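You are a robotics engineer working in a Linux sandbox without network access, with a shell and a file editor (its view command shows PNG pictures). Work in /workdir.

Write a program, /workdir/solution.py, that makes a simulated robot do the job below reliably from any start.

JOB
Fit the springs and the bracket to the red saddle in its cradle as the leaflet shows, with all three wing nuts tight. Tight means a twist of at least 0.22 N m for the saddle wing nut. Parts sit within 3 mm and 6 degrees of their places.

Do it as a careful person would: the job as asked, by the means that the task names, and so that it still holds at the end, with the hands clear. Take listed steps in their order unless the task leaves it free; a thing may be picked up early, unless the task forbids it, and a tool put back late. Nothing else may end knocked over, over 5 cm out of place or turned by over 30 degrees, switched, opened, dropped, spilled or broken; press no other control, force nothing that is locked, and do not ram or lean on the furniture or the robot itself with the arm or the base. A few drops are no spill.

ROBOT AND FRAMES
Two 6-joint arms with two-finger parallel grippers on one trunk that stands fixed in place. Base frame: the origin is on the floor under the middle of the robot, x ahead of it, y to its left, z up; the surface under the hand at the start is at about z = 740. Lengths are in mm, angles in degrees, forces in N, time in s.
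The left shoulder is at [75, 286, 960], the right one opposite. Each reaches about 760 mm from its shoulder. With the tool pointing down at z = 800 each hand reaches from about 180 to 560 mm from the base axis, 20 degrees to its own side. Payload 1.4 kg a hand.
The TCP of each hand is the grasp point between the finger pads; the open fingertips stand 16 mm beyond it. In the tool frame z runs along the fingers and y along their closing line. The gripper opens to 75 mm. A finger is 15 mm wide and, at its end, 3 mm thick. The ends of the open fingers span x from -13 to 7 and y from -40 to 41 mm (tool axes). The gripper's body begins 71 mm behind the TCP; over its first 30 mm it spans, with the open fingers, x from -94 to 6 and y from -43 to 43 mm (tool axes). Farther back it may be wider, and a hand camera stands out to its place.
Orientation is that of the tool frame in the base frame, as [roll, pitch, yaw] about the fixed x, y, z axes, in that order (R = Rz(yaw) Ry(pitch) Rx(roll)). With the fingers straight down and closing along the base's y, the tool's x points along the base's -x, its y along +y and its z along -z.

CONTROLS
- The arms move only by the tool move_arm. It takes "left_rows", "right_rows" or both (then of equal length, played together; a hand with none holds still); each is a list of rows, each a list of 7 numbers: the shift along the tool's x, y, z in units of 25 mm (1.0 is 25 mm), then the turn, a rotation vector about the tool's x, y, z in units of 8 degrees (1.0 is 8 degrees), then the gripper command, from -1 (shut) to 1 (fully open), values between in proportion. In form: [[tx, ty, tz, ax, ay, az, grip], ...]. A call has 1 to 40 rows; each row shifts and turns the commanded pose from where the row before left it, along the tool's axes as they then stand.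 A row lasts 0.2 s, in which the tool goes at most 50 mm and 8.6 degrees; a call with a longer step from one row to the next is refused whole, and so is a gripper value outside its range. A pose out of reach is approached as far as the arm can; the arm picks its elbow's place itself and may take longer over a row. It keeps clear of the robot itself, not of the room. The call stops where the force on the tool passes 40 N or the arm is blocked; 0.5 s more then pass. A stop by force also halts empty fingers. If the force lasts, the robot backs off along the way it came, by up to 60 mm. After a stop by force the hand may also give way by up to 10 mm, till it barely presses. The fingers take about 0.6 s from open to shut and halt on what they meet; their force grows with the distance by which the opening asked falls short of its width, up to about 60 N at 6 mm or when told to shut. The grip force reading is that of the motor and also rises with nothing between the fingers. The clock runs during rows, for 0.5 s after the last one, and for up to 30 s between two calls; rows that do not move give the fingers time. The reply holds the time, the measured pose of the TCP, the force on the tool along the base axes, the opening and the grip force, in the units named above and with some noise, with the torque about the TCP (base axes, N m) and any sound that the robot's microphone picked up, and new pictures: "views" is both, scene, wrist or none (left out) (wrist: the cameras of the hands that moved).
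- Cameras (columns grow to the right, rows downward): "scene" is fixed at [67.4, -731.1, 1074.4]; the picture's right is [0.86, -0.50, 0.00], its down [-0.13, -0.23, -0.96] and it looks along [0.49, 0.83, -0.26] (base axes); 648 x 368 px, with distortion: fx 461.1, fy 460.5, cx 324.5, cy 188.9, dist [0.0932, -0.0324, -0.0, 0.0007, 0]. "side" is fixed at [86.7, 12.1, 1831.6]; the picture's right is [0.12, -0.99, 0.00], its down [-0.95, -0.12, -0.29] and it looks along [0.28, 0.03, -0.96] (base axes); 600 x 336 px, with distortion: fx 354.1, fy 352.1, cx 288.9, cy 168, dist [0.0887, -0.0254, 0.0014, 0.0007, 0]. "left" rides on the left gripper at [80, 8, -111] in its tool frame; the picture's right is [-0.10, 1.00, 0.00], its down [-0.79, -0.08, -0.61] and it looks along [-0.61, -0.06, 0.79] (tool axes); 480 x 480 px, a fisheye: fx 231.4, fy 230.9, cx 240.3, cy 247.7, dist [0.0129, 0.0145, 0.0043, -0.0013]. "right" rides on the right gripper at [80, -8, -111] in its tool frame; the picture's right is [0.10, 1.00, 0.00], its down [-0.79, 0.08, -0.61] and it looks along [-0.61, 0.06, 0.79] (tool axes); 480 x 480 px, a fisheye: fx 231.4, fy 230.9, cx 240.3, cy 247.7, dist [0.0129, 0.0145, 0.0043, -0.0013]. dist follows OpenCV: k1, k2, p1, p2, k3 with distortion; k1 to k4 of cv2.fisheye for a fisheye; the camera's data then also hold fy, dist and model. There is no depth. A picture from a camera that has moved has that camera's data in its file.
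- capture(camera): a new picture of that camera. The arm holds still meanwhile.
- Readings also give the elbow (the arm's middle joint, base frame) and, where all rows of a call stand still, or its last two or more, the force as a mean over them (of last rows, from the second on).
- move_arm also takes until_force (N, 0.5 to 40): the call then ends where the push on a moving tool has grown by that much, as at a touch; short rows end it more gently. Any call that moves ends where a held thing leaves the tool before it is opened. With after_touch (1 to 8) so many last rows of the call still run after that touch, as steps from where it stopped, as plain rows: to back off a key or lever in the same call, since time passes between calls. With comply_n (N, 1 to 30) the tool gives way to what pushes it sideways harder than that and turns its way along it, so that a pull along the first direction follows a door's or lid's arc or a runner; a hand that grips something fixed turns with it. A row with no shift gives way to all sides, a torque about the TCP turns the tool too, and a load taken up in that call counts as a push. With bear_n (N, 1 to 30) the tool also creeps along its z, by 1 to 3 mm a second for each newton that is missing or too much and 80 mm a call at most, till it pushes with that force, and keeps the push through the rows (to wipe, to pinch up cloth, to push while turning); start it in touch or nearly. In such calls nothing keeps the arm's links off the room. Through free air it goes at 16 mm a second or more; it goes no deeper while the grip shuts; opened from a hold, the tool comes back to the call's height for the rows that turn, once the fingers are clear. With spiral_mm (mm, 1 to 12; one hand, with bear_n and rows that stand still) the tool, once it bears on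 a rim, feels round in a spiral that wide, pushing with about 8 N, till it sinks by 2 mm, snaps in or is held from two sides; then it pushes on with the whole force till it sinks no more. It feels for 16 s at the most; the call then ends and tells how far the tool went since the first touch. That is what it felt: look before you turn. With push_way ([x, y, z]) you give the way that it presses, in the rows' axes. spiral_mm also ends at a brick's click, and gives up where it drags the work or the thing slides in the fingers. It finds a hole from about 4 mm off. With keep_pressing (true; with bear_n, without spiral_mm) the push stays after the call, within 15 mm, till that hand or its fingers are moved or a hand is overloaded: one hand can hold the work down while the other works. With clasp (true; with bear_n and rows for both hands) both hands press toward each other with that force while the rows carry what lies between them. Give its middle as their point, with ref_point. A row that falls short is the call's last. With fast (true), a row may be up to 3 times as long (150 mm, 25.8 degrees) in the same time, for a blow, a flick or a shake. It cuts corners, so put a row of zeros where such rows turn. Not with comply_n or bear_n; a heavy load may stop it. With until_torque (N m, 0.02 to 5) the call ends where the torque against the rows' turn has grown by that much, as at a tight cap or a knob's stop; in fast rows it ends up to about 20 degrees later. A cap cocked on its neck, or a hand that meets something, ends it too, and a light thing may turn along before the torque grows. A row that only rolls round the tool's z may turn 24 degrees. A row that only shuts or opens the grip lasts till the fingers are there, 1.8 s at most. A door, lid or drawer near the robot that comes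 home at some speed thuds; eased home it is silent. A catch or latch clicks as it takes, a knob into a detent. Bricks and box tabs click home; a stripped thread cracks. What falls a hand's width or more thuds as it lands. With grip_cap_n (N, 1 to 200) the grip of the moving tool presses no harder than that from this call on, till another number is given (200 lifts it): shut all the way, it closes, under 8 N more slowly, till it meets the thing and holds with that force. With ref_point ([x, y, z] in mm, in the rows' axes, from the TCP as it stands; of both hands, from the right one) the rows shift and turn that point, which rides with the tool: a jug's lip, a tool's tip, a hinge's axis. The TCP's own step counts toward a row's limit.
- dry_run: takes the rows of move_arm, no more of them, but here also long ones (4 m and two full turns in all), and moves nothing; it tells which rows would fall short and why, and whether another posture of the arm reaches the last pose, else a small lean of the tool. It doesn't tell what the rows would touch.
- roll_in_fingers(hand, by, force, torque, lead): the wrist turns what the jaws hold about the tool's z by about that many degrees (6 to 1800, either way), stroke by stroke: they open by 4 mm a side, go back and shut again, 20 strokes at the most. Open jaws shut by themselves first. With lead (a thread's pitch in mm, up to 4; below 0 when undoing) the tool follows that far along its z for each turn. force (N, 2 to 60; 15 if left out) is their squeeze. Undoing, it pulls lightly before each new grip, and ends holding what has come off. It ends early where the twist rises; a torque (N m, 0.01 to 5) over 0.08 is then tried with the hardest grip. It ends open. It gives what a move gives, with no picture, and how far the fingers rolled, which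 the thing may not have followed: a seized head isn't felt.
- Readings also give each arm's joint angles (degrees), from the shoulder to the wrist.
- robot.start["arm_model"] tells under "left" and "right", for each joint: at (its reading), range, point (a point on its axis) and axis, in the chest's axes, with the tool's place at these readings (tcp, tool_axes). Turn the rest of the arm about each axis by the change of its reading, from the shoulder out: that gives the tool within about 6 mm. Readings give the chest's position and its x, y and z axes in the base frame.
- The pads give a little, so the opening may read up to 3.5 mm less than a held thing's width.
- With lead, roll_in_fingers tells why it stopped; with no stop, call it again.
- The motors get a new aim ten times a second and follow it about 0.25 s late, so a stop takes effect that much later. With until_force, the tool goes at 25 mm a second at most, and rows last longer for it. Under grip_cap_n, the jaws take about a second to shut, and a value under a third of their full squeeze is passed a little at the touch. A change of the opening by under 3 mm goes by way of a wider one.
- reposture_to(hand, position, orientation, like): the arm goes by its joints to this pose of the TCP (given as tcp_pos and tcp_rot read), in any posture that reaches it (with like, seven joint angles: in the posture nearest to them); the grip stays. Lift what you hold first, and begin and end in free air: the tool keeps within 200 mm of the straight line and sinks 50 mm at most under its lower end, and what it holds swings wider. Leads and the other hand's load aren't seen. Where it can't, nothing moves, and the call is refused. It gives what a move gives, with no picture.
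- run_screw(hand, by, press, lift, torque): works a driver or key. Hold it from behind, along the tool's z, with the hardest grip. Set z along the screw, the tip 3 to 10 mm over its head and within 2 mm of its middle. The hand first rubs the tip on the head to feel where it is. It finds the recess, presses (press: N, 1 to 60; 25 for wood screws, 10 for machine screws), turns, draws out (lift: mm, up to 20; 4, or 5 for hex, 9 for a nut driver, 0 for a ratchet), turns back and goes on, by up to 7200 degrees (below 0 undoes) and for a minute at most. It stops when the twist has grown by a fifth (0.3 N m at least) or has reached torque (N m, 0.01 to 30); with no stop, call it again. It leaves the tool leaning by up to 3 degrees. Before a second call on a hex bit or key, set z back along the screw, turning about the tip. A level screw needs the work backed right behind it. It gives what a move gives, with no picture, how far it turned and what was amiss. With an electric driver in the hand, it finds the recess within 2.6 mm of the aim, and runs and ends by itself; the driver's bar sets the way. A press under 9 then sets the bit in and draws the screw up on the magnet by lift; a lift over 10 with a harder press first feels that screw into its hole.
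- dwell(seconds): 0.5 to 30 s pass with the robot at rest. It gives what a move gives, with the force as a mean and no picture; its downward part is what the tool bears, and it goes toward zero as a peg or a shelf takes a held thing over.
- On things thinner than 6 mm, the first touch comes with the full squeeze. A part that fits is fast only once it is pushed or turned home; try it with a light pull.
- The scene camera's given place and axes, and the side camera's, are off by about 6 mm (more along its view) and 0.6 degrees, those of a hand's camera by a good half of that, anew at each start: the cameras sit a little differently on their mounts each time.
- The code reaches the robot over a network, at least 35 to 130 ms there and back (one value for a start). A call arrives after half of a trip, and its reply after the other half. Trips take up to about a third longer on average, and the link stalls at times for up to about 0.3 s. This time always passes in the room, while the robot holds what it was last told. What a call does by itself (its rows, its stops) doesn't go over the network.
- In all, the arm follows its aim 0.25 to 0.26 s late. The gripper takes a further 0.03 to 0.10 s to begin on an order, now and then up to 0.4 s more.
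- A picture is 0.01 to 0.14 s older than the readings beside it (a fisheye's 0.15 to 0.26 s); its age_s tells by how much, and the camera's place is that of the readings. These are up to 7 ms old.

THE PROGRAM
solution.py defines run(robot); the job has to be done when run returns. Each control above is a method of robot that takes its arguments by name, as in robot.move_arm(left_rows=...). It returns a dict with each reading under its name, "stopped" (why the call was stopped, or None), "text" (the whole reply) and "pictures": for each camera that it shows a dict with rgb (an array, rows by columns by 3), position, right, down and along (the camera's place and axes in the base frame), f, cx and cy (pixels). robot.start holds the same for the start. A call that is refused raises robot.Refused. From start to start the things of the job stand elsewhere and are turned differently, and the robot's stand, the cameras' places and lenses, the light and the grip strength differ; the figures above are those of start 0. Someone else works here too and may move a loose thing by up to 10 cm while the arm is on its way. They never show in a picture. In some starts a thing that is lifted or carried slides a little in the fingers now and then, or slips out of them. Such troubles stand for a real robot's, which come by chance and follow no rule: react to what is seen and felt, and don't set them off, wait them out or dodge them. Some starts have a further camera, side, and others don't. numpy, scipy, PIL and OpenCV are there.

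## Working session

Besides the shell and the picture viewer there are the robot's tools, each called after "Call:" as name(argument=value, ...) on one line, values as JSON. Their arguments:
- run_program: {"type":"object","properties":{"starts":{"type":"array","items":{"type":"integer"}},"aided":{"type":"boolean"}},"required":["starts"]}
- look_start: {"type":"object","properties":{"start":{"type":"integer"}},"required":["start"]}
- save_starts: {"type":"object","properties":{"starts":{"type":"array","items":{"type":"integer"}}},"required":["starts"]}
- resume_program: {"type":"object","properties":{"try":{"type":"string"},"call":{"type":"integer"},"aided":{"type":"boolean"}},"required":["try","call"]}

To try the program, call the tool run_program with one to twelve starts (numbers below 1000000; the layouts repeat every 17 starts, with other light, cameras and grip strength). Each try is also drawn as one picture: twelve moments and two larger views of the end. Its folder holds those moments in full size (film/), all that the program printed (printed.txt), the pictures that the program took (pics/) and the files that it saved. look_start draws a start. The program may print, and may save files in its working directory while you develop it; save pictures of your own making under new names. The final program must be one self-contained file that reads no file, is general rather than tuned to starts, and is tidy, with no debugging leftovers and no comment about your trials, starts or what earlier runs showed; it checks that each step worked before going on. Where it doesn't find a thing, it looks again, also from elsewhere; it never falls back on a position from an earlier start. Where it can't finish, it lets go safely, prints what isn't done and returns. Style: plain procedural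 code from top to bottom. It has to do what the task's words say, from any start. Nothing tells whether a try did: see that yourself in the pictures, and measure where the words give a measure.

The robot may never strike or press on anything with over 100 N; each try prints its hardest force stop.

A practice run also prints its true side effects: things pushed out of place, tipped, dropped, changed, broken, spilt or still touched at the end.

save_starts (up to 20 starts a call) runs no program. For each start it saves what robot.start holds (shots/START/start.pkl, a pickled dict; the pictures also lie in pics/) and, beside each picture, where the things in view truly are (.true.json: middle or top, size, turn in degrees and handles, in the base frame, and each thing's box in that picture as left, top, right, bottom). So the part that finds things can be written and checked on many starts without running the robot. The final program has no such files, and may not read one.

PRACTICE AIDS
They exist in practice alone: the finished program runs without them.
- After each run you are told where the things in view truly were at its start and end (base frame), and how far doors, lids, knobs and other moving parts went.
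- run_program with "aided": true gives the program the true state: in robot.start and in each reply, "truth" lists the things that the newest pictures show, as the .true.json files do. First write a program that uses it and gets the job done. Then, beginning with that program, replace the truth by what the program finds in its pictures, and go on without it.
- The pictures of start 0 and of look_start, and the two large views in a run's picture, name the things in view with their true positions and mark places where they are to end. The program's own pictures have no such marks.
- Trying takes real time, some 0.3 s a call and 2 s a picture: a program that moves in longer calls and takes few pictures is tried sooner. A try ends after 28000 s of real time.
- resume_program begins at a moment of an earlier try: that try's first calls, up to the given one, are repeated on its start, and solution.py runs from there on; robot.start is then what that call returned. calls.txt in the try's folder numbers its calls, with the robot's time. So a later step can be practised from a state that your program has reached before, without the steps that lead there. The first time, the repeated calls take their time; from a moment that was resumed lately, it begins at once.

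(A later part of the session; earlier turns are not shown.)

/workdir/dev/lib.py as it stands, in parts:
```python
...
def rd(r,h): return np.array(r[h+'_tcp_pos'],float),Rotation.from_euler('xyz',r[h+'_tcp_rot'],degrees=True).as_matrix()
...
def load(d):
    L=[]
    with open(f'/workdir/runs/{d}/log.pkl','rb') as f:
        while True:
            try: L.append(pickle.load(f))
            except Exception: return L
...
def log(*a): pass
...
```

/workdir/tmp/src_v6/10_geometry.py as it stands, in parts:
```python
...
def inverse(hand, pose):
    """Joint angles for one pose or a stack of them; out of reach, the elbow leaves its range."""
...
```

```bash
cd /workdir; cat src/60_plan.py; grep -n "JOINT_LOW\b.*=\|ELBOW_BEND.*=" src/10_geometry.py; grep -n "PLAN\|PUT ON\|SET DOWN" runs/019_start274/log.txt | sed -n 1,8p | cut -c1-200; grep -h "PUT ON" runs/019*/log.txt runs/017*/log.txt | sed 's/\[ */ /g;s/\]//g' | awk '{print $10,$5,$6,$7}' | sort -n | head -24 | tr '\n' ';'
```

```text
# ---------------------------------------------------------------- planning grips and placings
# A hold is a part's pose in the frame of the tool.

# The band of each part that the fingers take, as (radius, z from, z to).
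BANDS = {"pad": (16, 0, 7), "spring": (14, 18, 40), "spacer": (13, 21, 43), "cup": (15.5, 7, 10),
         "bracket": (11.2, 14, 38), "washer": (11, 0, 2), "nut": (8.5, 1, 11)}
# The height of each part's underside when it is fitted, and the tilt from which it falls back upright.
SEATS = {"pad": 758, "spring": 765, "spacer": 765, "cup": 798, "bracket": 808, "washer": 812, "nut": 814}
STEADY = {"pad": 40, "spring": 12, "spacer": 12, "cup": 20, "bracket": 4, "washer": 50, "nut": 26}
# How far a part is tipped to catch its stud, and how far beside the stud its hole first lands.
TIPPING = {"pad": 24, "cup": 24, "washer": 22, "bracket": 15}
LANDING = {"pad": 6, "cup": 5.5, "washer": 5.5, "bracket": 6}
TILTS = np.arange(-55, 76, 2.5)
HOVER = 30.0
NOSE = 2
NUT_START, NUT_OPENING, PITCH = 70, 62, 1.25
RAKE = 55

failed_grips = []


def stud_top(stud):
    return apply(bench["saddle"], [*STUDS[stud], STUD_TOP])


def reach_to(hand, places):
    return np.linalg.norm((places - BASE[hand])[..., :2], axis=-1)


def heading_to(hand, place):
    return np.degrees(np.arctan2(*(place - BASE[hand])[1::-1]))


def nearest_hand(place):
    return min(HANDS, key=lambda hand: reach_to(hand, place))


def pinches(kind, closing):
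    """The ways to pinch a part along about this line of its own frame: the line that the part
    offers, half its width there, and points midway between the places that the fingers meet."""
    radius, low, high = BANDS[kind]
    across, height = unit(closing * [1, 1, 0]), height_of(kind)
    band, wing = (np.outer(np.linspace(*span, 5), UP) for span in ((low, high), (13, 22)))
    found = [(across, radius, band)] if kind != "nut" or abs(across[0]) < 0.1 else []
    if kind in ("spring", "spacer"):
        found.append((UP, height / 2, (radius - 2) * circle(8) + height / 2 * UP))
    if kind == "nut":
        found += [(np.eye(3)[0], WING[:, 0].max(), wing)]
        found += [(np.eye(3)[1], WING_THICKNESS / 2, wing[-1:] + [x, 0, 0]) for x in (-16, 16)]
    return [(line * np.sign(line @ closing), half, points) for line, half, points in found if abs(line @ closing) > 0.9]


def depth_in_fingers(poses, points):
    """For a stack of tool poses: how far inside the finger's face the best of the points lies."""
    x, _, z = np.moveaxis((points - poses[0][:, None]) @ poses[1], 2, 0)
    _, front, back, _ = FINGER_SECTIONS[0]
    return np.minimum(np.minimum(TIP - z, front - x), 0.77 * (x - back) + 0.64 * (TIP - z)).max(1)


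def ease(hand, poses, rise):
    """A score of how easily the arm takes these poses and rises from them; below 0 it cannot."""
    room = np.minimum(joint_room(hand, poses), joint_room(hand, shifted(poses, rise * UP)))
    return np.minimum(room - 1, 0.5 + 0.1 * np.minimum(room, 32))


def comfort(hand, poses, opening, rise, overlap, berth=3):
    """A score of each of a stack of tool poses: -inf if the arm can't take it, if the hand's outline
    doesn't keep its berth, or if the fingertips go deeper into something than by the overlap."""
    score = ease(hand, poses, rise)
    near = score > 0
    ends, rest = clearance((poses[0][near], poses[1][near]), opening)
    score[near] += np.where((ends > -overlap) & (rest > berth), 0.1 * np.minimum(rest, 20) + 0.1 * np.minimum(ends, 0), -np.inf)
    return np.where(near, score, -np.inf)


def fingers_at(place, yaw, tilts):
    """A stack of tool poses with the fingers closing level and their lowest point at the place."""
    axes = rot(yaw * UP) @ np.array([pointing(0, tilt) for tilt in tilts])
    tips = np.c_[5.6 * np.tanh(tilts / 22), 0 * tilts, 0 * tilts + TIP]
    return place - (axes @ tips[..., None])[..., 0], axes


def times_failed(poses):
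    """For a stack of tool poses: how often a grip much like it has failed."""
    return sum((np.linalg.norm(poses[0] - position, axis=1) < 25) & ((poses[1] * axes).sum((1, 2)) > 2.85)
               for position, axes in failed_grips)


def grips(part, hand):
    """The ways to take the part, best first, and of those that give the same hold only the best."""
    kind, pose, found = part["kind"], part["pose"], {}
    for yaw in np.arange(0, 360, 5.0) + yaw_of(pose):
        ahead, closing, _ = rot(yaw * UP).T
        for line, half, points in pinches(kind, closing @ pose[1]):
            line, points = pose[1] @ line, apply(pose, points)
            centre, skew = points.mean(0), angle(line, closing)
            opening = round(2 * half + 14 + 0.4 * skew)
            aligned = turned(pose, rotvec(swing(line, closing)), centre)
            shallow = points[:, 2].max() - centre[2] - 5
            for way, offset in enumerate((-9 * UP, shallow * UP, 3 * ahead - 9 * UP, -3 * ahead - 9 * UP)):
                poses = fingers_at(centre + offset, yaw, TILTS)
                if joint_room(hand, poses).max() < 0:
                    continue
                ends, rest = clearance(poses, opening)
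                lift = np.maximum(np.where(ends < 2, -ends, 0), 4 - rest)
                poses = shifted(poses, np.outer(lift, UP))
                depth = np.minimum(*(depth_in_fingers(poses, points + side * half * line) for side in (-1, 1)))
                easy = ease(hand, poses, HOVER + 5)
                in_the_way = np.clip(-height_over(poses, tool_points(2 * half)[0], bench["near"]), 0, 8)
                by_a_corner = np.clip(np.abs(TILTS) - 8, 0, 25) * (depth < 2.1)
                score = (np.minimum(depth, 5.5) + easy + 0.1 * np.minimum(rest + lift, 20) - 0.04 * np.abs(TILTS - 5)
                         - 0.2 * skew - 0.5 * (way > 0) - 3 * (half < 3) - in_the_way - 0.3 * by_a_corner
                         - 2 * times_failed(poses))
                for i in np.flatnonzero((depth > 1.2) & (easy > 0)):
                    tool = poses[0][i], poses[1][i]
                    hold = compose(invert(tool), aligned)
                    key = (*np.round(hold[0] / 3), *np.round(hold[1][:, 0 if kind == "bracket" else 2] * 30), half, i)
                    if key not in found or score[i] > found[key]["score"]:
                        found[key] = {"hand": hand, "tool": tool, "hold": hold, "opening": opening, "width": 2 * half,
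                                      "press": (ends[i] + lift[i] < 0.1) * (3.5 if depth[i] < 3.5 else 1.5), "score": score[i]}
    return sorted(found.values(), key=lambda grip: -grip["score"])


def threading(kind, hold):
    """How a held part is tipped to catch a stud: its hole, its low side and the angle, in its own frame."""
    toward_wrist = local(hold, -TOOL) + 8 * hold[1][0]
    low = unit(np.cross(UP, hold[1][1]))
    low = unit(hole_of(kind)) if kind == "bracket" else low * np.sign(low @ toward_wrist)
    return hole_of(kind), low, TIPPING.get(kind, 0)


def tipped(pose, hole, low, by):
    return turned(pose, by * pose[1] @ np.cross(UP, low), apply(pose, hole))


def fitting(hand, kind, hold, opening, stud):
    """The score of the best way to fit a part that is held so, and the part's pose on the stud's top."""
    if kind == "bracket":
        tops = stack([compose(bench["saddle"], (np.r_[POST, STUD_TOP], np.eye(3)))])
    else:
        tops = stack([(stud_top(stud), rot(yaw * UP)) for yaw in range(0, 360, 10)])
    top = np.zeros(3), np.eye(3)
    moves = [top, tipped(top, *threading(kind, hold)), shifted(top, (max(SEATS[kind], 765) - STUD_TOP) * UP)]
    if kind == "nut":
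        moves = [(top[0], rot(-share * NUT_START * UP)) for share in (0, 0.5, 1)]
    score = np.inf
    for move in moves:
        tool = compose(move, invert(hold))
        score = np.minimum(score, comfort(hand, (tops[0] + tops[1] @ tool[0], tops[1] @ tool[1]), opening, 22, 7))
        if score.max() < 0:
            break
    best = score.argmax()
    return score[best] - 0.08 * angle(hold[1][:, 2], [-0.1, 0, -1]), (tops[0][best], tops[1][best])


def free_spots(kind, hand, stud):
    """(score, place) of some level, open places within this hand's reach that are handy for serving the stud."""
    grid = apply(bench["frame"], level_grid([TABLE_FRONT - 10, -500], [TABLE_BACK, 440], 0, 4.0))
    inland = local(bench["frame"], grid)[..., 0] > TABLE_FRONT + 55
    grid[..., 2] = height_at(grid, bench["near"])
    size, score = 125 if kind == "bracket" else BANDS[kind][0] + 7, np.full(grid.shape[:2], -np.inf)
    for level in (TABLE_TOP, BOARD_TOP, CRADLE_TOP, PAN_TOP):
        flat, clear = (4 * cv2.distanceTransform(np.uint8(np.abs(grid[..., 2] - level) < step), cv2.DIST_L2, 5)
                       for step in (1, 13))
        room = 0.1 * np.minimum(flat - size, 14) + 0.05 * np.minimum(clear, 70) - 5 * (level == PAN_TOP)
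        score = np.where(inland & (flat > size) & (clear > 24), room, score)
    server = hand if kind == "bracket" else nearest_hand(stud_top(stud))
    score -= np.interp(reach_to(server, grid), [200, 330, 470, 560, 610, 900], [6, 0, 0, 3, 10, 25])
    spots = []
    for reach in (360, 360, 360, 440, 440, 440, 540, 540):
        within_reach = np.where(np.abs(reach_to(hand, grid) - reach) < 100, score, -np.inf)
        best = np.unravel_index(within_reach.argmax(), score.shape)
        if np.isfinite(within_reach[best]):
            spots.append((score[best], grid[best]))
            score[np.linalg.norm(grid - grid[best], axis=2) < 30] = -np.inf
    return spots


def releases(kind, hold, opening):
    """(score, tilt of the tool, height of the part's middle) of the best ways to set a held part down."""
    ups = np.array([pointing(0, tilt)[2] for tilt in TILTS])
    centre = apply(hold, height_of(kind) / 2 * UP)
    body, ends, rest = (((centre - points) @ ups.T).max(0) for points in (apply(hold, skin(kind, 5)), *tool_points(opening)))
    height = np.max([body, ends - 1, rest + 4], axis=0)
    tilt = angle(ups, hold[1][:, 2])
    tilt = np.minimum(tilt, 180 - tilt) if kind in TWO_WAY else tilt
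    score = -np.where(tilt < STEADY[kind], 5 * tilt / STEADY[kind], 12 + 0.1 * tilt + 0.5 * body) - 0.7 * (height - body)
    score[height - body > 9] = -np.inf
    return [(score[i], TILTS[i], height[i]) for i in np.argsort(-score)[:2] if np.isfinite(score[i])]


def setting_down(hand, kind, hold, opening, release, spots):
    """The score of the best of the spots for this release, and the tool's pose there."""
    score, tilt, height = release
    axes = np.tile([pointing(yaw, tilt) for yaw in range(0, 360, 15)], (len(spots), 1, 1))
    merit, places = (np.repeat(values, 24, axis=0) for values in zip(*spots))
    poses = places + height * UP - axes @ apply(hold, height_of(kind) / 2 * UP), axes
    merit = merit + comfort(hand, poses, opening, HOVER + 15, 2)
    if kind == "bracket":
        merit -= angle(axes @ hold[1][:, 0], bench["saddle"][1][:, 0]) / 20
    return score + merit.max(), (poses[0][merit.argmax()], axes[merit.argmax()])


def staging(kind, ways, stud):
    """Of these grips, the best for standing the part up within easy reach: (score, grip, tool's pose)."""
    spots = {hand: free_spots(kind, hand, stud) for hand in {grip["hand"] for grip in ways}}
    pairs = [(grip, release) for grip in ways if spots[grip["hand"]]
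             for release in releases(kind, grip["hold"], grip["opening"])]
    best = -np.inf, None, None
    for grip, release in sorted(pairs, key=lambda pair: -pair[0]["score"] - pair[1][0])[:150]:
        if grip["score"] + release[0] + 9.7 > best[0]:
            score, pose = setting_down(grip["hand"], kind, grip["hold"], grip["opening"], release, spots[grip["hand"]])
            best = max(best, (score + grip["score"], grip, pose), key=lambda plan: plan[0])
    return best


def stands_level(part):
    feet = apply(part["pose"], min(BANDS[part["kind"]][0], 13) * circle(12))
    return tilt_of(part) < 1 and np.abs(height_at(feet) - feet[:, 2]).max() < 2


def plan_for(part, stud, detour):
    """(score, grip, whether the part can go straight on the stud); no grip if the fingers can't take it.
    detour is the cost of setting the part down on the way."""
    kind = part["kind"]
    map_obstacles(part["pose"][0])
    ways = sorted((grip for hand in HANDS for grip in grips(part, hand)), key=lambda grip: -grip["score"])
    score, grip, _ = staging(kind, ways, stud)
    best = score - detour, grip, False
    map_obstacles(stud_top(stud))
    for grip in ways if stands_level(part) else ():
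        if grip["score"] + 5.7 > best[0] and grip["width"] == 2 * BANDS[kind][0] and angle(grip["tool"][1][:, 2], -UP) < 41:
            score = grip["score"] + fitting(grip["hand"], kind, grip["hold"], grip["opening"], stud)[0]
            best = max(best, (score, grip, True), key=lambda plan: plan[0])
    map_obstacles()
    return best


def free_run(body, way):
    """How far these points of a part can slide this way before they meet a step."""
    paths = body + np.arange(0, RAKE, 3)[:, None, None] * way
    sunk = (height_at(paths, bench["ground"]) - paths[..., 2]).max(1)
    return 3 * np.cumprod(sunk < max(sunk[0], 0) + 3).sum()


def raking(part):
    """(hand, tool's pose, direction) for dragging a part with the shut fingertips hooked over it, or None."""
    map_obstacles(part["pose"][0])
    hand, centre, body = nearest_hand(middle(part)), middle(part), apply(part["pose"], skin(part["kind"], 4))
    tilts, spins, beyond = np.array(list(product(TILTS[TILTS > 9], range(-105, 106, 15), range(-3, 28, 3)))).T
    leans, best = np.array([pointing(0, tilt, spin) for tilt, spin in zip(tilts, spins)]), (-np.inf, None)
    for bearing in range(-60, 61, 10):
        heading = rot((heading_to(hand, centre) + bearing) * UP)
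        axes, way = heading @ leans, -heading[:, 0]
        behind = beyond[:, None] + (body - centre) @ way
        under_finger = body[:, 2] - np.maximum(behind, 0) / np.tan(np.radians(tilts))[:, None]
        touch = np.where(behind > -2, under_finger, body[:, 2].min()).max(1)
        hook = np.clip(np.where(behind > 0, body[:, 2], 0).max(1) - touch, 0, 8) + 0.2 * np.minimum(beyond, 21)
        poses = centre * [1, 1, 0] - np.outer(beyond, way) + np.outer(touch, UP) - TIP * axes[:, :, 2], axes
        score = np.min([comfort(hand, shifted(poses, drag * way), 0, HOVER, 6, -5) for drag in (0, RAKE / 2, RAKE)], 0)
        score += hook + 0.1 * np.cos(np.radians(bearing)) * (free_run(body, way) + 10) - times_failed(poses)
        best = max(best, (score.max(), (hand, (poses[0][score.argmax()], axes[score.argmax()]), way)), key=lambda plan: plan[0])
    map_obstacles()
    return best[1]


def over_nut(place, yaw, tilt):
    """The tool's pose with the fingers round a nut whose underside is at the place."""
    axes = pointing(yaw, tilt)
    return place + (3 + 0.085 * tilt) * UP - axes @ [1, 0, TIP], axes


def wrenching(stud):
    """(hand, tilt, least yaw, greatest yaw) with which the nut on this stud is turned in the longest strokes."""
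    place, best = stud_top(stud), (-np.inf,)
    map_obstacles(place)
    for hand, tilt in product(HANDS, range(10, 56, 5)):
        yaws = heading_to(hand, place) + np.arange(-180, 181, 5)
        poses = stack([over_nut(np.r_[place[:2], SEATS["nut"]], yaw, tilt) for yaw in yaws])
        score = comfort(hand, poses, NUT_OPENING, HOVER + 8, 3)
        for stroke, merit in ((90, 0), (115, 2), (180, 3.5)):
            worst = np.lib.stride_tricks.sliding_window_view(score, stroke // 5 + 1).min(1)
            least = yaws[worst.argmax()]
            best = max(best, (worst.max() + merit - 0.03 * abs(tilt - 15), hand, tilt, least, least + stroke))
    map_obstacles()
    return best[1:] if np.isfinite(best[0]) else None


77:SHOULDER, UPPER_ARM, FOREARM, ELBOW_BEND, WRIST = 20.0, 264.0, 252.24, 13.761, 74.0
79:JOINT_LOW = np.array([-58.0, -45.0, 19.0, -87.0, -86.0, -117.0])
16:[66 145] PLAN pad 0 [368.81 186.18 746.5 ] tilt 0.00 left grip 9.37 lean 22.50 w 32 True 13.72
22:[77 192] PUT ON pad 0 4.35 [-14.86  55.72  55.43  48.67   3.86   4.94]
37:[97 236] PLAN pad 1 [ 597.29 -156.92  755.5 ] tilt 0.00 right grip 8.78 lean 27.50 w 32 True 10.26
43:[108 261] PUT ON pad 1 1.23 [50.88 66.44 33.41 46.84  0.78  0.28]
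188:[352 648] PLAN pad 2 [ 558.18 -269.38  755.5 ] tilt 0.00 right grip 10.40 lean 12.50 w 32 True 14.59
194:[363 670] PUT ON pad 2 4.11 [ 32.55  59.49  45.55  57.39  -2.85 -17.8 ]
249:[447 844] PLAN spring 0 [ 487.31 -379.3   760.  ] tilt 0.00 right grip 11.00 lean 2.50 w 28 False 9.73
255:[457 862] SET DOWN spring [ 397.01 -148.25  786.32] [ 24.15  35.18 103.59  33.57   1.39  23.26]
-39.38 washer 2 -inf;32.65 cup 1 0.61;33.32 spring 0 0.24;33.41 pad 1 1.23;33.93 pad 1 1.32;34.32 cup 1 0.59;35.33 washer 2 1.52;35.75 washer 0 1.88;35.92 pad 0 0.87;36.26 washer 2 1.39;36.82 cup 1 0.51;36.91 washer 0 1.93;36.96 washer 2 2.08;37.49 nut 1 1.95;38.02 washer 2 1.16;38.85 cup 1 2.45;39.38 washer 2 2.00;39.69 spring 1 1.34;40.37 washer 0 1.93;40.75 pad 2 2.56;41.17 nut 2 2.24;41.41 pad 1 2.46;41.67 spacer 2 2.83;41.82 pad 1 0.56;
```

```bash
cd /workdir; export OMP_NUM_THREADS=1 OPENBLAS_NUM_THREADS=1; sed -n 72,129p src/10_geometry.py; cat > tmp/dbg.py <<'E'
import sys,re;sys.path.insert(0,'dev')
from lib import *
L=pickle.load(open('/workdir/runs/004_start0/log.pkl','rb')) if os.path.exists('/workdir/runs/004_start0/log.pkl') else pickle.load(open(sorted(glob.glob('/workdir/runs/004_*/log.pkl'))[0],'rb'))
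for e in L[::3]:
    h=e['hand'];print(h,inverse(h,rd(e['read'],h)).round(1),e['read'][h+'_joint angles'])
E
python tmp/dbg.py; grep -n "PUT ON.*-inf" -B8 -A12 runs/01[79]*/log.txt | cut -c1-190; sed -n 108,113p runs/019_start274/calls.txt | cut -c1-300
```

```text
# ---------------------------------------------------------------- kinematics
# Joints: base turn, shoulder, elbow, wrist pitch, wrist side, roll.

BASE = {"left": np.array([60.0, 300.0, 960.0]), "right": np.array([60.0, -300.0, 960.0])}
SHOULDER, UPPER_ARM, FOREARM, ELBOW_BEND, WRIST = 20.0, 264.0, 252.24, 13.761, 74.0
TOOL = np.array([44.0, 0.0, 166.3])
JOINT_LOW = np.array([-58.0, -45.0, 19.0, -87.0, -86.0, -117.0])
JOINT_HIGH = np.array([58.0, 116.0, 172.0, 87.0, 86.0, 117.0])
LINK_WEIGHT = np.array([12.8, 8.8, 4.5, 3.4, 6.9])


def chain(hand, q):
    """The tool's pose, and a point on and the direction of each joint's axis."""
    plane = rot([0, 0, q[0]])
    pitch = np.radians([q[1], q[1] + q[2] - ELBOW_BEND, q[1] + q[2] + q[3]])
    links = np.outer(np.sin(pitch), plane[:, 0]) + np.outer(np.cos(pitch), UP)
    points = np.cumsum([BASE[hand], SHOULDER * plane[:, 0], UPPER_ARM * links[0],
                        FOREARM * links[1], WRIST * links[2], np.zeros(3)], axis=0)
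    wrist = plane @ rot([0, q[1] + q[2] + q[3], 0])
    tool = wrist @ rot([q[4], 0, 0]) @ rot([0, 0, q[5]])
    axes = np.array([UP, plane[:, 1], plane[:, 1], plane[:, 1], wrist[:, 0], tool[:, 2]])
    return (points[5] + tool @ TOOL, tool), points, axes


def forward(hand, q):
    return chain(hand, q)[0]


def inverse(hand, pose):
    """Joint angles for one pose or a stack of them; out of reach, the elbow leaves its range."""
    position, tool = pose
    w = position - tool @ TOOL - BASE[hand]
    turn = np.arctan2(w[..., 1], w[..., 0])
    cos, sin = np.cos(turn)[..., None], np.sin(turn)[..., None]
    out = cos * tool[..., 0, :] + sin * tool[..., 1, :]
    side = cos * tool[..., 1, :] - sin * tool[..., 0, :]
    pitch = np.arctan2(out[..., 2], tool[..., 2, 2]) % (2 * np.pi)
    u = np.hypot(w[..., 0], w[..., 1]) - SHOULDER - WRIST * np.sin(pitch)
    v = w[..., 2] - WRIST * np.cos(pitch)
    stretch = (u * u + v * v - UPPER_ARM ** 2 - FOREARM ** 2) / (2 * UPPER_ARM * FOREARM)
    bend = np.arccos(np.clip(stretch, -1, 1))
    shoulder = np.arctan2(u, v) - np.arctan2(FOREARM * np.sin(bend), UPPER_ARM + FOREARM * np.cos(bend))
    elbow = bend + np.radians(ELBOW_BEND)
    return np.degrees(np.stack([turn, shoulder, elbow - np.maximum(stretch - 1, 0), pitch - shoulder - elbow,
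                                -np.arcsin(np.clip(side[..., 2], -1, 1)),
                                np.arctan2(side[..., 0], side[..., 1])], axis=-1))


def gravity_torque(hand, q):
    """The torque (N m) that the arm's weight puts on each joint."""
    (_, tool), points, axes = chain(hand, q)
    centres = np.vstack([(points[1:5] + points[2:6]) / 2, points[5] + tool @ [5, 0, 70]])
    borne = np.triu(np.ones((6, 5)), -1) * LINK_WEIGHT
    lever = borne @ centres - borne.sum(1)[:, None] * points
    return (lever[:, 0] * axes[:, 1] - lever[:, 1] * axes[:, 0]) / 1000


left [-25.   18.   88.5  63.   -0.6  -5.3] [25.0, 18.1, 0.0, 88.5, 63.0, 90.6, 5.3]
left [ 45.4   8.1 116.3  25.4  18.   27.6] [-45.4, 8.1, 0.0, 116.3, 25.4, 71.9, -27.6]
left [-25.4  16.   98.4  50.6  10.4   5.7] [25.4, 16.1, 0.0, 98.3, 50.7, 79.7, -5.7]
left [  6.7  42.4  64.4  70.   -2.4 -42.8] [-6.7, 42.3, 0.0, 64.5, 70.0, 92.4, 42.8]
left [-15.8   2.7 114.1  49.7  11.5  94.5] [15.8, 2.8, 0.0, 114.0, 49.7, 78.5, -94.5]
left [ 23.5  10.1 115.1  26.8   1.1  13.7] [-23.5, 10.2, 0.0, 115.0, 26.8, 88.8, -13.7]
left [ 13.7   8.6 124.5  11.9 -13.5 -27.4] [-13.7, 8.6, 0.0, 124.5, 11.9, 103.5, 27.4]
left [-33.2  37.3  64.5  72.4  -2.4  12.6] [33.2, 37.3, 0.0, 64.5, 72.4, 92.4, -12.6]
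left [29.7 45.4 58.3 66.2 -7.7  3.2] [-29.8, 45.4, 0.0, 58.5, 66.1, 97.7, -3.2]
right [  2.9  11.  110.7  45.8   2.    9.1] [2.9, 11.0, 0.0, 110.7, 45.7, 92.0, 9.1]
right [13.4 37.5 64.5 75.3 -0.2 -4.9] [13.4, 37.5, 0.0, 64.5, 75.3, 89.8, -4.9]
right [12.6 34.7 87.5 27.8  3.2  6.4] [12.6, 34.7, 0.0, 87.5, 27.8, 93.2, 6.3]
right [-2.2 28.9 76.5 63.5 -2.7 41. ] [-2.2, 28.9, 0.0, 76.6, 63.4, 87.4, 41.0]
right [17.6 37.8 80.5 34.4 26.8 -5. ] [17.6, 37.9, 0.0, 80.3, 34.6, 116.9, -4.9]
right [ 15.4  19.5  96.7  33.8  17.4 -18.1] [15.4, 19.4, 0.0, 96.7, 33.7, 107.4, -18.1]
right [ 42.6  57.3  40.1  69.  -12.5 -52. ] [42.5, 57.2, 0.0, 40.3, 68.9, 77.5, -52.0]
right [ 6.3 41.1 64.8 60.7 10.2 36.4] [6.3, 41.2, 0.0, 64.7, 60.8, 100.2, 36.3]
right [13.3 16.1 94.9 53.4 12.2 37.2] [13.3, 16.2, 0.0, 94.8, 53.5, 102.2, 37.2]
runs/017_start268/log.txt-356-[790 1895] SET DOWN washer [384.15 -42.39 755.9 ] [35.48 53.03 79.54 48.14  0.47 36.16]
runs/017_start268/log.txt-357-[793 1904]   set [383.71 -42.83 740.  ] 0.16 [-0.7 -0.9  1.7]
runs/017_start268/log.txt-358-[796 1908] PLAN washer 2 [383.71 -42.83 741.  ] tilt 0.00 left grip 4.70 lean -10.00 w 22 True 6.32
runs/017_start268/log.txt-359-[799 1921]   spot washer [-0.57  0.06 -0.11] [-0.  0.  0.] sup 0.57 TRUE [-1, 0, 0] z740 t0/0
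runs/017_start268/log.txt-360-[803 1927]   down [ 0.53 -1.03  0.49] [-0.3  0.7  4.8] trim [-0.05  0.08 -0.1  -0.1   0.22 -0.11]
runs/017_start268/log.txt-361-[805 1929]   shut 18.90 22 [ 3.27 -2.75  1.19] [-0.3 -0.1  3.6]
runs/017_start268/log.txt-362-[806 1931]   lifted [-1.6   0.85 25.87] [ 0.  -0.3 -0.5] 18.90
runs/017_start268/log.txt-363-[807 1931]   spot washer [0.08 0.08 0.05] [-0.  0.  0.] sup 0.67 TRUE [-1, 0, -1] z764 t1/1
runs/017_start268/log.txt:364:[807 1931] PUT ON washer 2 -inf [-30.54  79.77 -39.38  99.2    1.46   0.59]
runs/017_start268/log.txt-365-[807 1931] SET DOWN washer [391.87 353.38 758.12] [ 18.28  43.99 100.79  45.18   8.32 -55.55]
runs/017_start268/log.txt-366-[810 1940]   set [393.27 353.71 739.86] 0.60 [-1.6 -0.5  2. ]
runs/017_start268/log.txt-367-[813 1944] LOOK [393.28 353.71 740.86]
runs/017_start268/log.txt-368-[823 1974]   found washer [394.3  353.81 741.  ] tilt 0.00 sup 0.59 area 224.68
runs/017_start268/log.txt-369-[823 1974] PLAN washer 2 [394.3  353.81 741.  ] tilt 0.00 left grip 5.77 lean -10.00 w 22 True 7.39
runs/017_start268/log.txt-370-[825 1985]   spot washer [-1.47 -0.31  0.04] [-0.  0.  0.] sup 0.78 TRUE [-1, 0, 0] z740 t0/0
runs/017_start268/log.txt-371-[829 1991]   down [1.53 0.45 0.55] [-0.1  1.8  5.9] trim [-0.1   0.17 -0.26  0.32 -0.08  0.06]
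runs/017_start268/log.txt-372-[831 1993]   shut 19.20 22 [1.94 1.44 0.19] [-0.6  0.8  3.1]
runs/017_start268/log.txt-373-[832 1995]   lifted [-1.01 -0.17 29.02] [ 0.3 -0.4 -1.2] 19.20
runs/017_start268/log.txt-374-[833 1995]   spot washer [-0.13 -1.46 -0.4 ] [-0.  0.  0.] sup 0.78 TRUE [-1, -1, 0] z768 t1/1
runs/017_start268/log.txt-375-[833 1995] PUT ON washer 2 1.52 [-38.1   66.89  35.33  78.09  -8.57 112.97]
runs/017_start268/log.txt-376-[839 2019]   spot washer [-0.07  0.15  0.01] [ 0. -0.  0.] sup 0.74 TRUE [-17, 15, -21] z816 t21/22
108 261.2 s capture
109 268.8 s move_arm
110 271.5 s move_arm
111 272.6 s reposture_to
112 274.2 s dwell
113 274.2 s capture
```

```bash
cd /workdir; export OMP_NUM_THREADS=1 OPENBLAS_NUM_THREADS=1; cat > dev/catch2.py <<'E'
import sys,re,glob,numpy as np
from collections import defaultdict
S=defaultdict(list)
for f in sorted(sum((glob.glob(f'/workdir/runs/{a}*/log.txt') for a in sys.argv[1:]),[])):
    L=open(f).read().split('\n');kind=None
    for i,l in enumerate(L):
        if 'PUT ON' in l: kind=l.split()[4];stud=l.split()[5];k=0;post=l[l.rindex('['):]
        if 'pulled in' in l:
            firmer=float(l.split()[-1]);nxt=[x for x in L[i+1:i+14] if 'RETRY' in x or 'FITTED' in x]
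            ok=not nxt or 'RETRY' not in nxt[0];k+=1
            v=[float(x) for x in re.findall(r'-?\d+\.\d*',l[l.index('pulled'):])]
            if v[2]>20: continue
            S[kind,firmer].append(ok)
            if not ok or k>1: print(f[-11:-8],kind,stud,k,ok,L[i-1][L[i-1].find('land'):][:48],l[l.index('pulled'):],L[i+1][L[i+1].find('level'):][:30])
for k in sorted(S): print(k,sum(S[k]),len(S[k]))
E
python dev/catch2.py 019
```

```text
271 bracket 2 1 False landed [ 4.53  0.35 -5.93] [ 1.5 -0.7 -1.9] trim pulled in [-34.67 -18.16 -15.32] [ 1.01  2.6  -4.3 ] 0.00 level [-25.76  -0.54 -28.21] [
273 bracket 2 1 False landed [ 6.71  2.   -0.81] [ 0.   0.4 -0.1] trim pulled in [-7.71 -1.78 -7.8 ] [ 5.11  3.58 -4.  ] 0.00 level [ -5.47   5.45 -11.57] [
274 pad 1 6 False landed [10.8  -0.37 -3.5 ] [-1.5 -2.   0.4] trim pulled in [-7.09 -9.16  6.4 ] [-0.13  0.15  0.7 ] 0 level [-8.56 -1.7  -0.62] [-3.
274 pad 1 7 True landed [ 3.68  0.28 -1.33] [-0.8 -1.5  1.8] trim pulled in [-2.01 -2.67 -3.99] [4.2  0.91 0.3 ] 1.20 level [ -7.21  -2.06 -11.11] [
274 pad 2 1 False landed [ 4.89  0.09 -0.52] [-2.  -0.9  3.2] trim pulled in [-5.43  3.48  3.6 ] [3.81 1.38 2.6 ] 1.20 level [-6.18  4.66  1.17] [2.3
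274 pad 2 2 False landed [ 5.37  0.68 -0.83] [-0.3 -0.6  1.8] trim pulled in [-12.     1.09   7.24] [0.71 0.86 3.1 ] 0 level [-12.65   2.09   1.2 ] [
274 pad 2 3 False landed [ 6.01 -0.39 -1.65] [0.5 0.2 0.8] trim [  pulled in [ 4.41 -2.51 -1.95] [3.83 1.66 4.8 ] 2.50 level [ 0.73 -0.18  0.13] [-2.
274 pad 2 4 False landed [ 6.65  2.4  -3.06] [-0.4 -0.8  3.2] trim pulled in [ 3.54  0.79 -2.62] [5.69 1.01 5.  ] 1.20 level [ 3.15  2.24 -1.  ] [-0.
274 pad 2 5 False landed [ 6.57 -2.18 -3.31] [-1.7 -0.2  2.5] trim pulled in [ 3.91 -3.52 -2.42] [5.43 0.39 4.4 ] 1.20 level [ 2.31 -2.16 -1.59] [-4.
274 pad 2 6 False landed [ 8.64 -0.25 -2.54] [-0.1  0.5 -0.1] trim pulled in [-17.24  -9.47   9.63] [ 0.83 -0.21  0.4 ] 0 level [-16.26   4.43   0.66] [
274 pad 2 7 True landed [ 2.94  1.08 -0.65] [0.2 0.7 0.7] trim [  pulled in [-4.34 -2.08 -1.38] [2.66 1.19 1.4 ] 1.20 level [ -3.05  -1.16 -13.16] [
275 bracket 2 1 False landed [ 6.55  0.01 -0.97] [ 0.3 -0.2  0.1] trim pulled in [-7.05 -1.46 -6.21] [ 3.99  1.52 -3.9 ] 0.00 level [ -5.03   1.4  -13.78] [
276 washer 2 1 False landed [ 3.71  1.15 -1.91] [ 0.4 -0.8  3.1] trim pulled in [-17.34  -8.42  -4.83] [ 0.79 -0.14 -1.1 ] 0.00 level [-13.06   1.41  -9.17] [
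276 washer 2 2 True landed [ 4.97  0.2  -1.82] [ 0.7 -1.   1.8] trim pulled in [-3.2  -1.92 -4.47] [ 2.95  2.32 -0.6 ] 0 level [-2.93 -1.43 -8.87] [-0.
277 pad 2 1 False landed [ 5.69 -0.67 -1.54] [-0.7  0.2  1.8] trim pulled in [ 0.99  1.98 -0.09] [ 4.7  -0.21  3.9 ] 1.20 level [-0.64  2.89  0.09] [-1.
277 pad 2 2 True landed [ 6.54  0.16 -1.57] [-0.3 -0.8  2.2] trim pulled in [-3.37 -1.82  1.04] [2.8  1.09 0.4 ] 0 level [-1.98 -1.67 -9.37] [-2.
281 pad 2 1 False landed [ 5.93 -1.19 -1.05] [-1.4 -2.3  3.1] trim pulled in [0.74 2.84 0.88] [4.31 0.87 3.9 ] 1.20 level [-1.71  3.98  0.56] [-2.
281 pad 2 2 False landed [ 5.64 -0.75 -1.67] [-2.7 -1.7  3.2] trim pulled in [-11.07   7.17   7.04] [1.54 2.2  2.4 ] 0 level [-13.76   6.26   1.18] [
281 pad 2 3 False landed [ 6.6   0.28 -1.15] [ 0.3 -1.8  3.2] trim pulled in [ 4.8  -0.89 -0.82] [5.77 1.23 6.1 ] 2.50 level [-1.24  1.51  1.15] [ 1.
281 pad 2 4 False landed [ 7.09  3.28 -1.5 ] [-0.8 -1.6  4.8] trim pulled in [1.09 5.89 0.44] [6.75 0.29 6.5 ] 1.20 level [-0.64  7.03  0.56] [-2.
281 pad 2 5 False landed [ 7.17 -2.24 -2.19] [-0.1 -0.7  2.4] trim pulled in [ 4.69 -2.93 -1.4 ] [ 7.16 -0.86  6.2 ] 1.20 level [-0.97 -0.14  0.01] [-2.
281 pad 2 6 False landed [ 7.96  1.72 -2.28] [-0.5 -0.7  1.7] trim pulled in [-8.5   3.42  5.7 ] [2.22 1.82 2.4 ] 0 level [-9.04  5.17  1.34] [0.1
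281 pad 2 7 True landed [ 3.48  1.23 -0.16] [-0.5 -2.5  4.1] trim pulled in [-3.41 -2.38 -1.78] [2.63 1.79 0.9 ] 1.20 level [-3.1  -0.6  -7.51] [-1.
('bracket', 0.0) 11 14
('cup', 1.2) 23 23
('pad', 0.0) 1 6
('pad', 1.2) 35 42
('pad', 2.5) 0 2
('washer', 0.0) 33 34
```

```bash
cd /workdir; export OMP_NUM_THREADS=1 OPENBLAS_NUM_THREADS=1; grep -n '"pad"\|"stud"\|"cup"\|"washer"' src/40_parts.py | head; cat > tmp/dbg.py <<'E'
import sys,re,glob,numpy as np
num=lambda s:[float(x) for x in re.findall(r'-?\d+\.?\d*',s)]
R=[]
for f in sorted(sum((glob.glob(f'/workdir/runs/{a}*/log.txt') for a in ('015','017','019')),[])):
    L=open(f).read().split('\n');kind=None
    for i,l in enumerate(L):
        if 'PUT ON' in l: kind=l.split()[4];stud=l.split()[5];k=0;post=num(l[l.rindex('['):])
        if 'landed' in l and 'trim' in l and kind=='pad':
            nxt=[x for x in L[i+1:i+15] if 'RETRY' in x or 'FITTED' in x]
            ok=not nxt or 'RETRY' not in nxt[0];k+=1
            v=num(l[l.index('landed'):])
            if v[2]>20: continue
            lev=[x for x in L[i+1:i+4] if 'level' in x]
            R.append((f[-20:-17],f[-11:-8],int(stud),k,ok,*v[:3],*(num(lev[0][lev[0].index('level'):])[:3] if lev else [0,0,0]),post[2],post[5],'high' in L[i-1]))
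for run in ('015','017','019'):
  for s in range(3):
    X=[r for r in R if r[0]==run and r[2]==s and r[3]==1];print(run,s,sum(r[4] for r in X),len(X),end=' | ')
  print()
for lo,hi in ((0,4),(4,5),(5,6),(6,7),(7,12)):
    X=[r for r in R if lo<=r[5]<hi];print(lo,hi,sum(r[4] for r in X),len(X))
print('high',sum(r[-1] for r in R),len(R))
for r in R:
    if r[0]=='019' and r[3]==1: print(*r[1:])
E
python tmp/dbg.py; grep -h "  high" runs/01[579]*/log.txt | awk '{gsub(/[][]/," "); if ($6<10) n++} END{print n}'
```

```text
5:TUBES = {"pad": [(4.4, 16, 16, 0, 7), (4.4, 9.5, 9.5, 7, 10.5), (4.4, 9.5, 7.3, 10.5, 13)],
8:         "cup": [(4.4, 7.3, 9.5, 0, 2.5), (4.4, 9.5, 9.5, 2.5, 7), (4.4, 15.5, 15.5, 7, 10)],
10:         "washer": [(4.5, 11, 11, 0, 2)],
12:         "stud": [(0, 4, 4, PAN_TOP - STUD_TOP, -1), (0, 4, 3, -1, 0)]}
18:TWO_WAY = ("spring", "spacer", "washer")
19:COUNTS = {"pad": 3, "spring": 2, "spacer": 1, "cup": 2, "bracket": 1, "washer": 3, "nut": 3}
20:WEIGHTS = {"spring": 0.4, "spacer": 0.5, "cup": 0.3, "bracket": 3.5, "nut": 0.2}
96:            rim = end_shows & (kind not in ("pad", "spring", "bracket", "stud"))
97:            keep = rim | ((end_shows != side_shows) & (z1 - z0 > 3 or kind in ("pad", "stud")))
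127:    channels = {"pad": ["dark"], "spring": ["grey", "colour"]}.get(kind, ["colour"])
015 0 10 13 | 015 1 10 12 | 015 2 11 12 | 
017 0 10 12 | 017 1 12 12 | 017 2 10 12 | 
019 0 12 12 | 019 1 11 11 | 019 2 9 12 | 
0 4 6 7
4 5 14 19
5 6 69 82
6 7 22 34
7 12 0 9
high 0 151
270 0 1 True 5.95 -0.89 -1.05 -3.71 1.27 -12.8 73.14 -85.61 False
270 1 1 True 5.09 0.16 -1.71 -2.3 1.23 -10.64 120.37 65.92 False
270 2 1 True 5.23 -0.13 -1.43 -1.93 -2.51 -13.9 52.95 -58.14 False
271 0 1 True 5.78 -0.85 -0.07 -3.37 2.25 -8.96 68.1 -96.23 False
271 1 1 True 5.39 0.21 -1.42 -2.89 0.75 -9.67 105.43 -84.96 False
271 2 1 True 5.34 0.87 -1.57 -4.14 -1.56 -10.47 55.75 -71.79 False
272 0 1 True 4.52 0.88 -0.02 -4.23 -0.81 -9.49 66.46 97.4 False
272 1 1 True 5.64 0.67 -1.3 -2.28 -0.07 -10.49 104.54 86.75 False
272 2 1 True 6.19 0.18 -0.87 -0.4 -0.95 -8.05 67.93 -0.79 False
273 0 1 True 5.18 0.45 -1.92 0.59 2.01 -9.1 56.91 18.38 False
273 1 1 True 5.82 -0.57 -1.01 -3.16 0.11 -11.62 90.72 -83.21 False
273 2 1 True 5.47 0.55 -1.35 1.27 -0.09 -9.78 47.02 7.19 False
274 0 1 True 5.55 0.65 -1.27 -0.38 -0.06 -6.6 55.43 4.94 False
274 2 1 False 4.89 0.09 -0.52 -6.18 4.66 1.17 45.55 -17.8 False
275 0 1 True 6.36 0.67 -2.42 -0.99 2.31 -10.71 73.42 29.7 False
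275 1 1 True 6.08 0.49 -2.36 -1.56 1.06 -11.62 117.96 61.26 False
275 2 1 True 5.4 -0.04 -0.93 -3.9 0.57 -9.79 71.34 -93.25 False
276 0 1 True 4.73 -0.98 -0.42 -3.84 1.61 -12.74 66.08 -100.99 False
276 1 1 True 5.0 0.14 -0.75 -1.88 0.81 -10.37 103.63 -87.22 False
276 2 1 True 5.19 -0.77 -1.73 -1.94 -2.59 -13.13 67.04 -55.61 False
277 0 1 True 5.7 0.62 -1.2 -4.47 -1.73 -11.81 72.01 93.64 False
277 1 1 True 5.56 -0.9 -1.62 -1.98 0.15 -10.05 108.61 -81.51 False
277 2 1 False 5.69 -0.67 -1.54 -0.64 2.89 0.09 53.47 -50.84 False
278 0 1 True 6.17 1.58 -1.26 -5.01 -0.2 -14.32 73.62 91.2 False
278 1 1 True 6.48 -0.56 -1.13 -1.56 0.59 -10.02 111.09 -83.86 False
278 2 1 True 5.59 -0.38 -1.74 -4.63 1.41 -10.13 73.18 -93.42 False
279 0 1 True 5.19 -0.42 -1.13 -2.58 0.05 -12.94 85.96 -89.87 False
279 1 1 True 5.46 -0.64 -2.26 -1.34 -0.29 -11.25 120.06 86.09 False
279 2 1 True 5.36 0.13 -1.99 -3.25 -3.12 -14.08 42.04 -67.37 False
280 0 1 True 4.87 -0.26 -0.75 -3.1 1.38 -9.43 73.35 -94.48 False
280 1 1 True 5.41 1.14 -1.59 -1.38 1.3 -10.77 124.54 57.02 False
280 2 1 True 6.38 0.24 -1.43 -3.83 1.74 -14.51 69.36 -88.81 False
281 0 1 True 5.01 0.5 -1.0 -1.24 0.15 -9.25 69.07 -4.72 False
281 1 1 True 5.26 -0.28 -2.54 -2.03 -0.66 -8.38 41.82 -31.72 False
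281 2 1 False 5.93 -1.19 -1.05 -1.71 3.98 0.56 55.59 -46.52 False
5
```

```bash
cd /workdir; for f in runs/0{10,11,12,13,14,15,16,17,19}*/log.txt; do awk -v f=${f:5:12} '/PUT ON|SET DOWN/{k=$3" "$4" "$5" "$6} /left the tool/{r=$7" "$8} /\] LOST/{lost=1; next} lost&&/LOOK/{printf "%s %s row %s at %s %s %s %s ->", f,k,r,$4,$5,$6,$7; lost=0; w=1; next} w&&(/PLAN|SEARCH|CAP/){print " "$3,$4,$5,$6,$7,$8,$9,$10,$11; w=0}' $f; done 2>/dev/null | cut -c1-170; ls -d runs/0{10,11,12,13,14,15,16,17,19}* | cut -c6-8 | uniq -c | tr '\n' ' '
```

```text
012_start103 PUT ON washer 0 row 11 (left at [405.04 343.69 784.68]  -> PLAN washer 0 [388.47 355.48 741. ] tilt 0.00
012_start103 PUT ON washer 1 row 8 (left at [446.96 208.77 868.34]  -> PLAN washer 1 [ 569.02 -147.19 750. ] tilt
012_start105 SET DOWN pad [ row 30 (right at [ 465.01 -137.72 809.47] -> PLAN pad 2 [ 476.12 -129.36 755.5 ] tilt
012_start106 SET DOWN pad [334.17 row 9 (left at [497.46 171.02 863.37]  -> PLAN pad 2 [492.85 76.37 764.57] tilt 0.25 left
012_start106 SET DOWN spring [338.72 row 7 (right at [ 740.9 -173.14 825.9 -> PLAN spring 1 [ 726.51 -201.68 760. ] tilt
013_start208 PUT ON spring 1 row 8 (right at [ 714.06 -197.26 938.48] -> PLAN spring 1 [ 735.34 -202.9 760. ] tilt
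013_start208 PUT ON spring 1 row 14 (right at [408.59 251.22 833.58]  -> SEARCH spring       
013_start217 PUT ON bracket 2 row 9 (left at [517.26 377.39 849.94]  -> PLAN bracket 2 [461.33 472.06 777. ] tilt 0.00
013_start218 PUT ON bracket 2 row 13 (left at [440.79 439.9 841.44]  -> PLAN bracket 2 [441.43 521.48 777. ] tilt 0.00
013_start220 PUT ON pad 1 row 6 (left at [409.55 204.19 838.5 ] -> PLAN pad 1 [470.14 166.1 764.5 ] tilt 0.00
015_start238 SET DOWN washer [350.78 row  at [401.78 -50.42 754.98]  -> PLAN washer 0 [388.11 -48.61 750. ] tilt 0.00
015_start239 SET DOWN spacer [426.01 row 18 (right at [450.51 -29.12 810.58]  -> SEARCH spacer       
015_start246 SET DOWN spring [ row 14 (right at [ 339.45 -246.96 781.34] -> PLAN spring 0 [ 354. -286.62 760. ] tilt
017_start262 PUT ON pad 1 row 1 (left at [359.12 300.12 855.14]  -> PLAN pad 1 [ 642.93 -152.75 746.5 ] tilt
017_start269 SET DOWN spring [ row 35 (right at [ 334.53 -146.91 799.13] -> PLAN spring 1 [ 360.2 -202.14 754. ] tilt
019_start281 SET DOWN cup [341.49 row 20 (left at [556.34 219.7 857.74]  -> SEARCH cup       
      1 010       6 011       6 012      10 013      11 014      12 015       3 016      12 017      12 019 
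```

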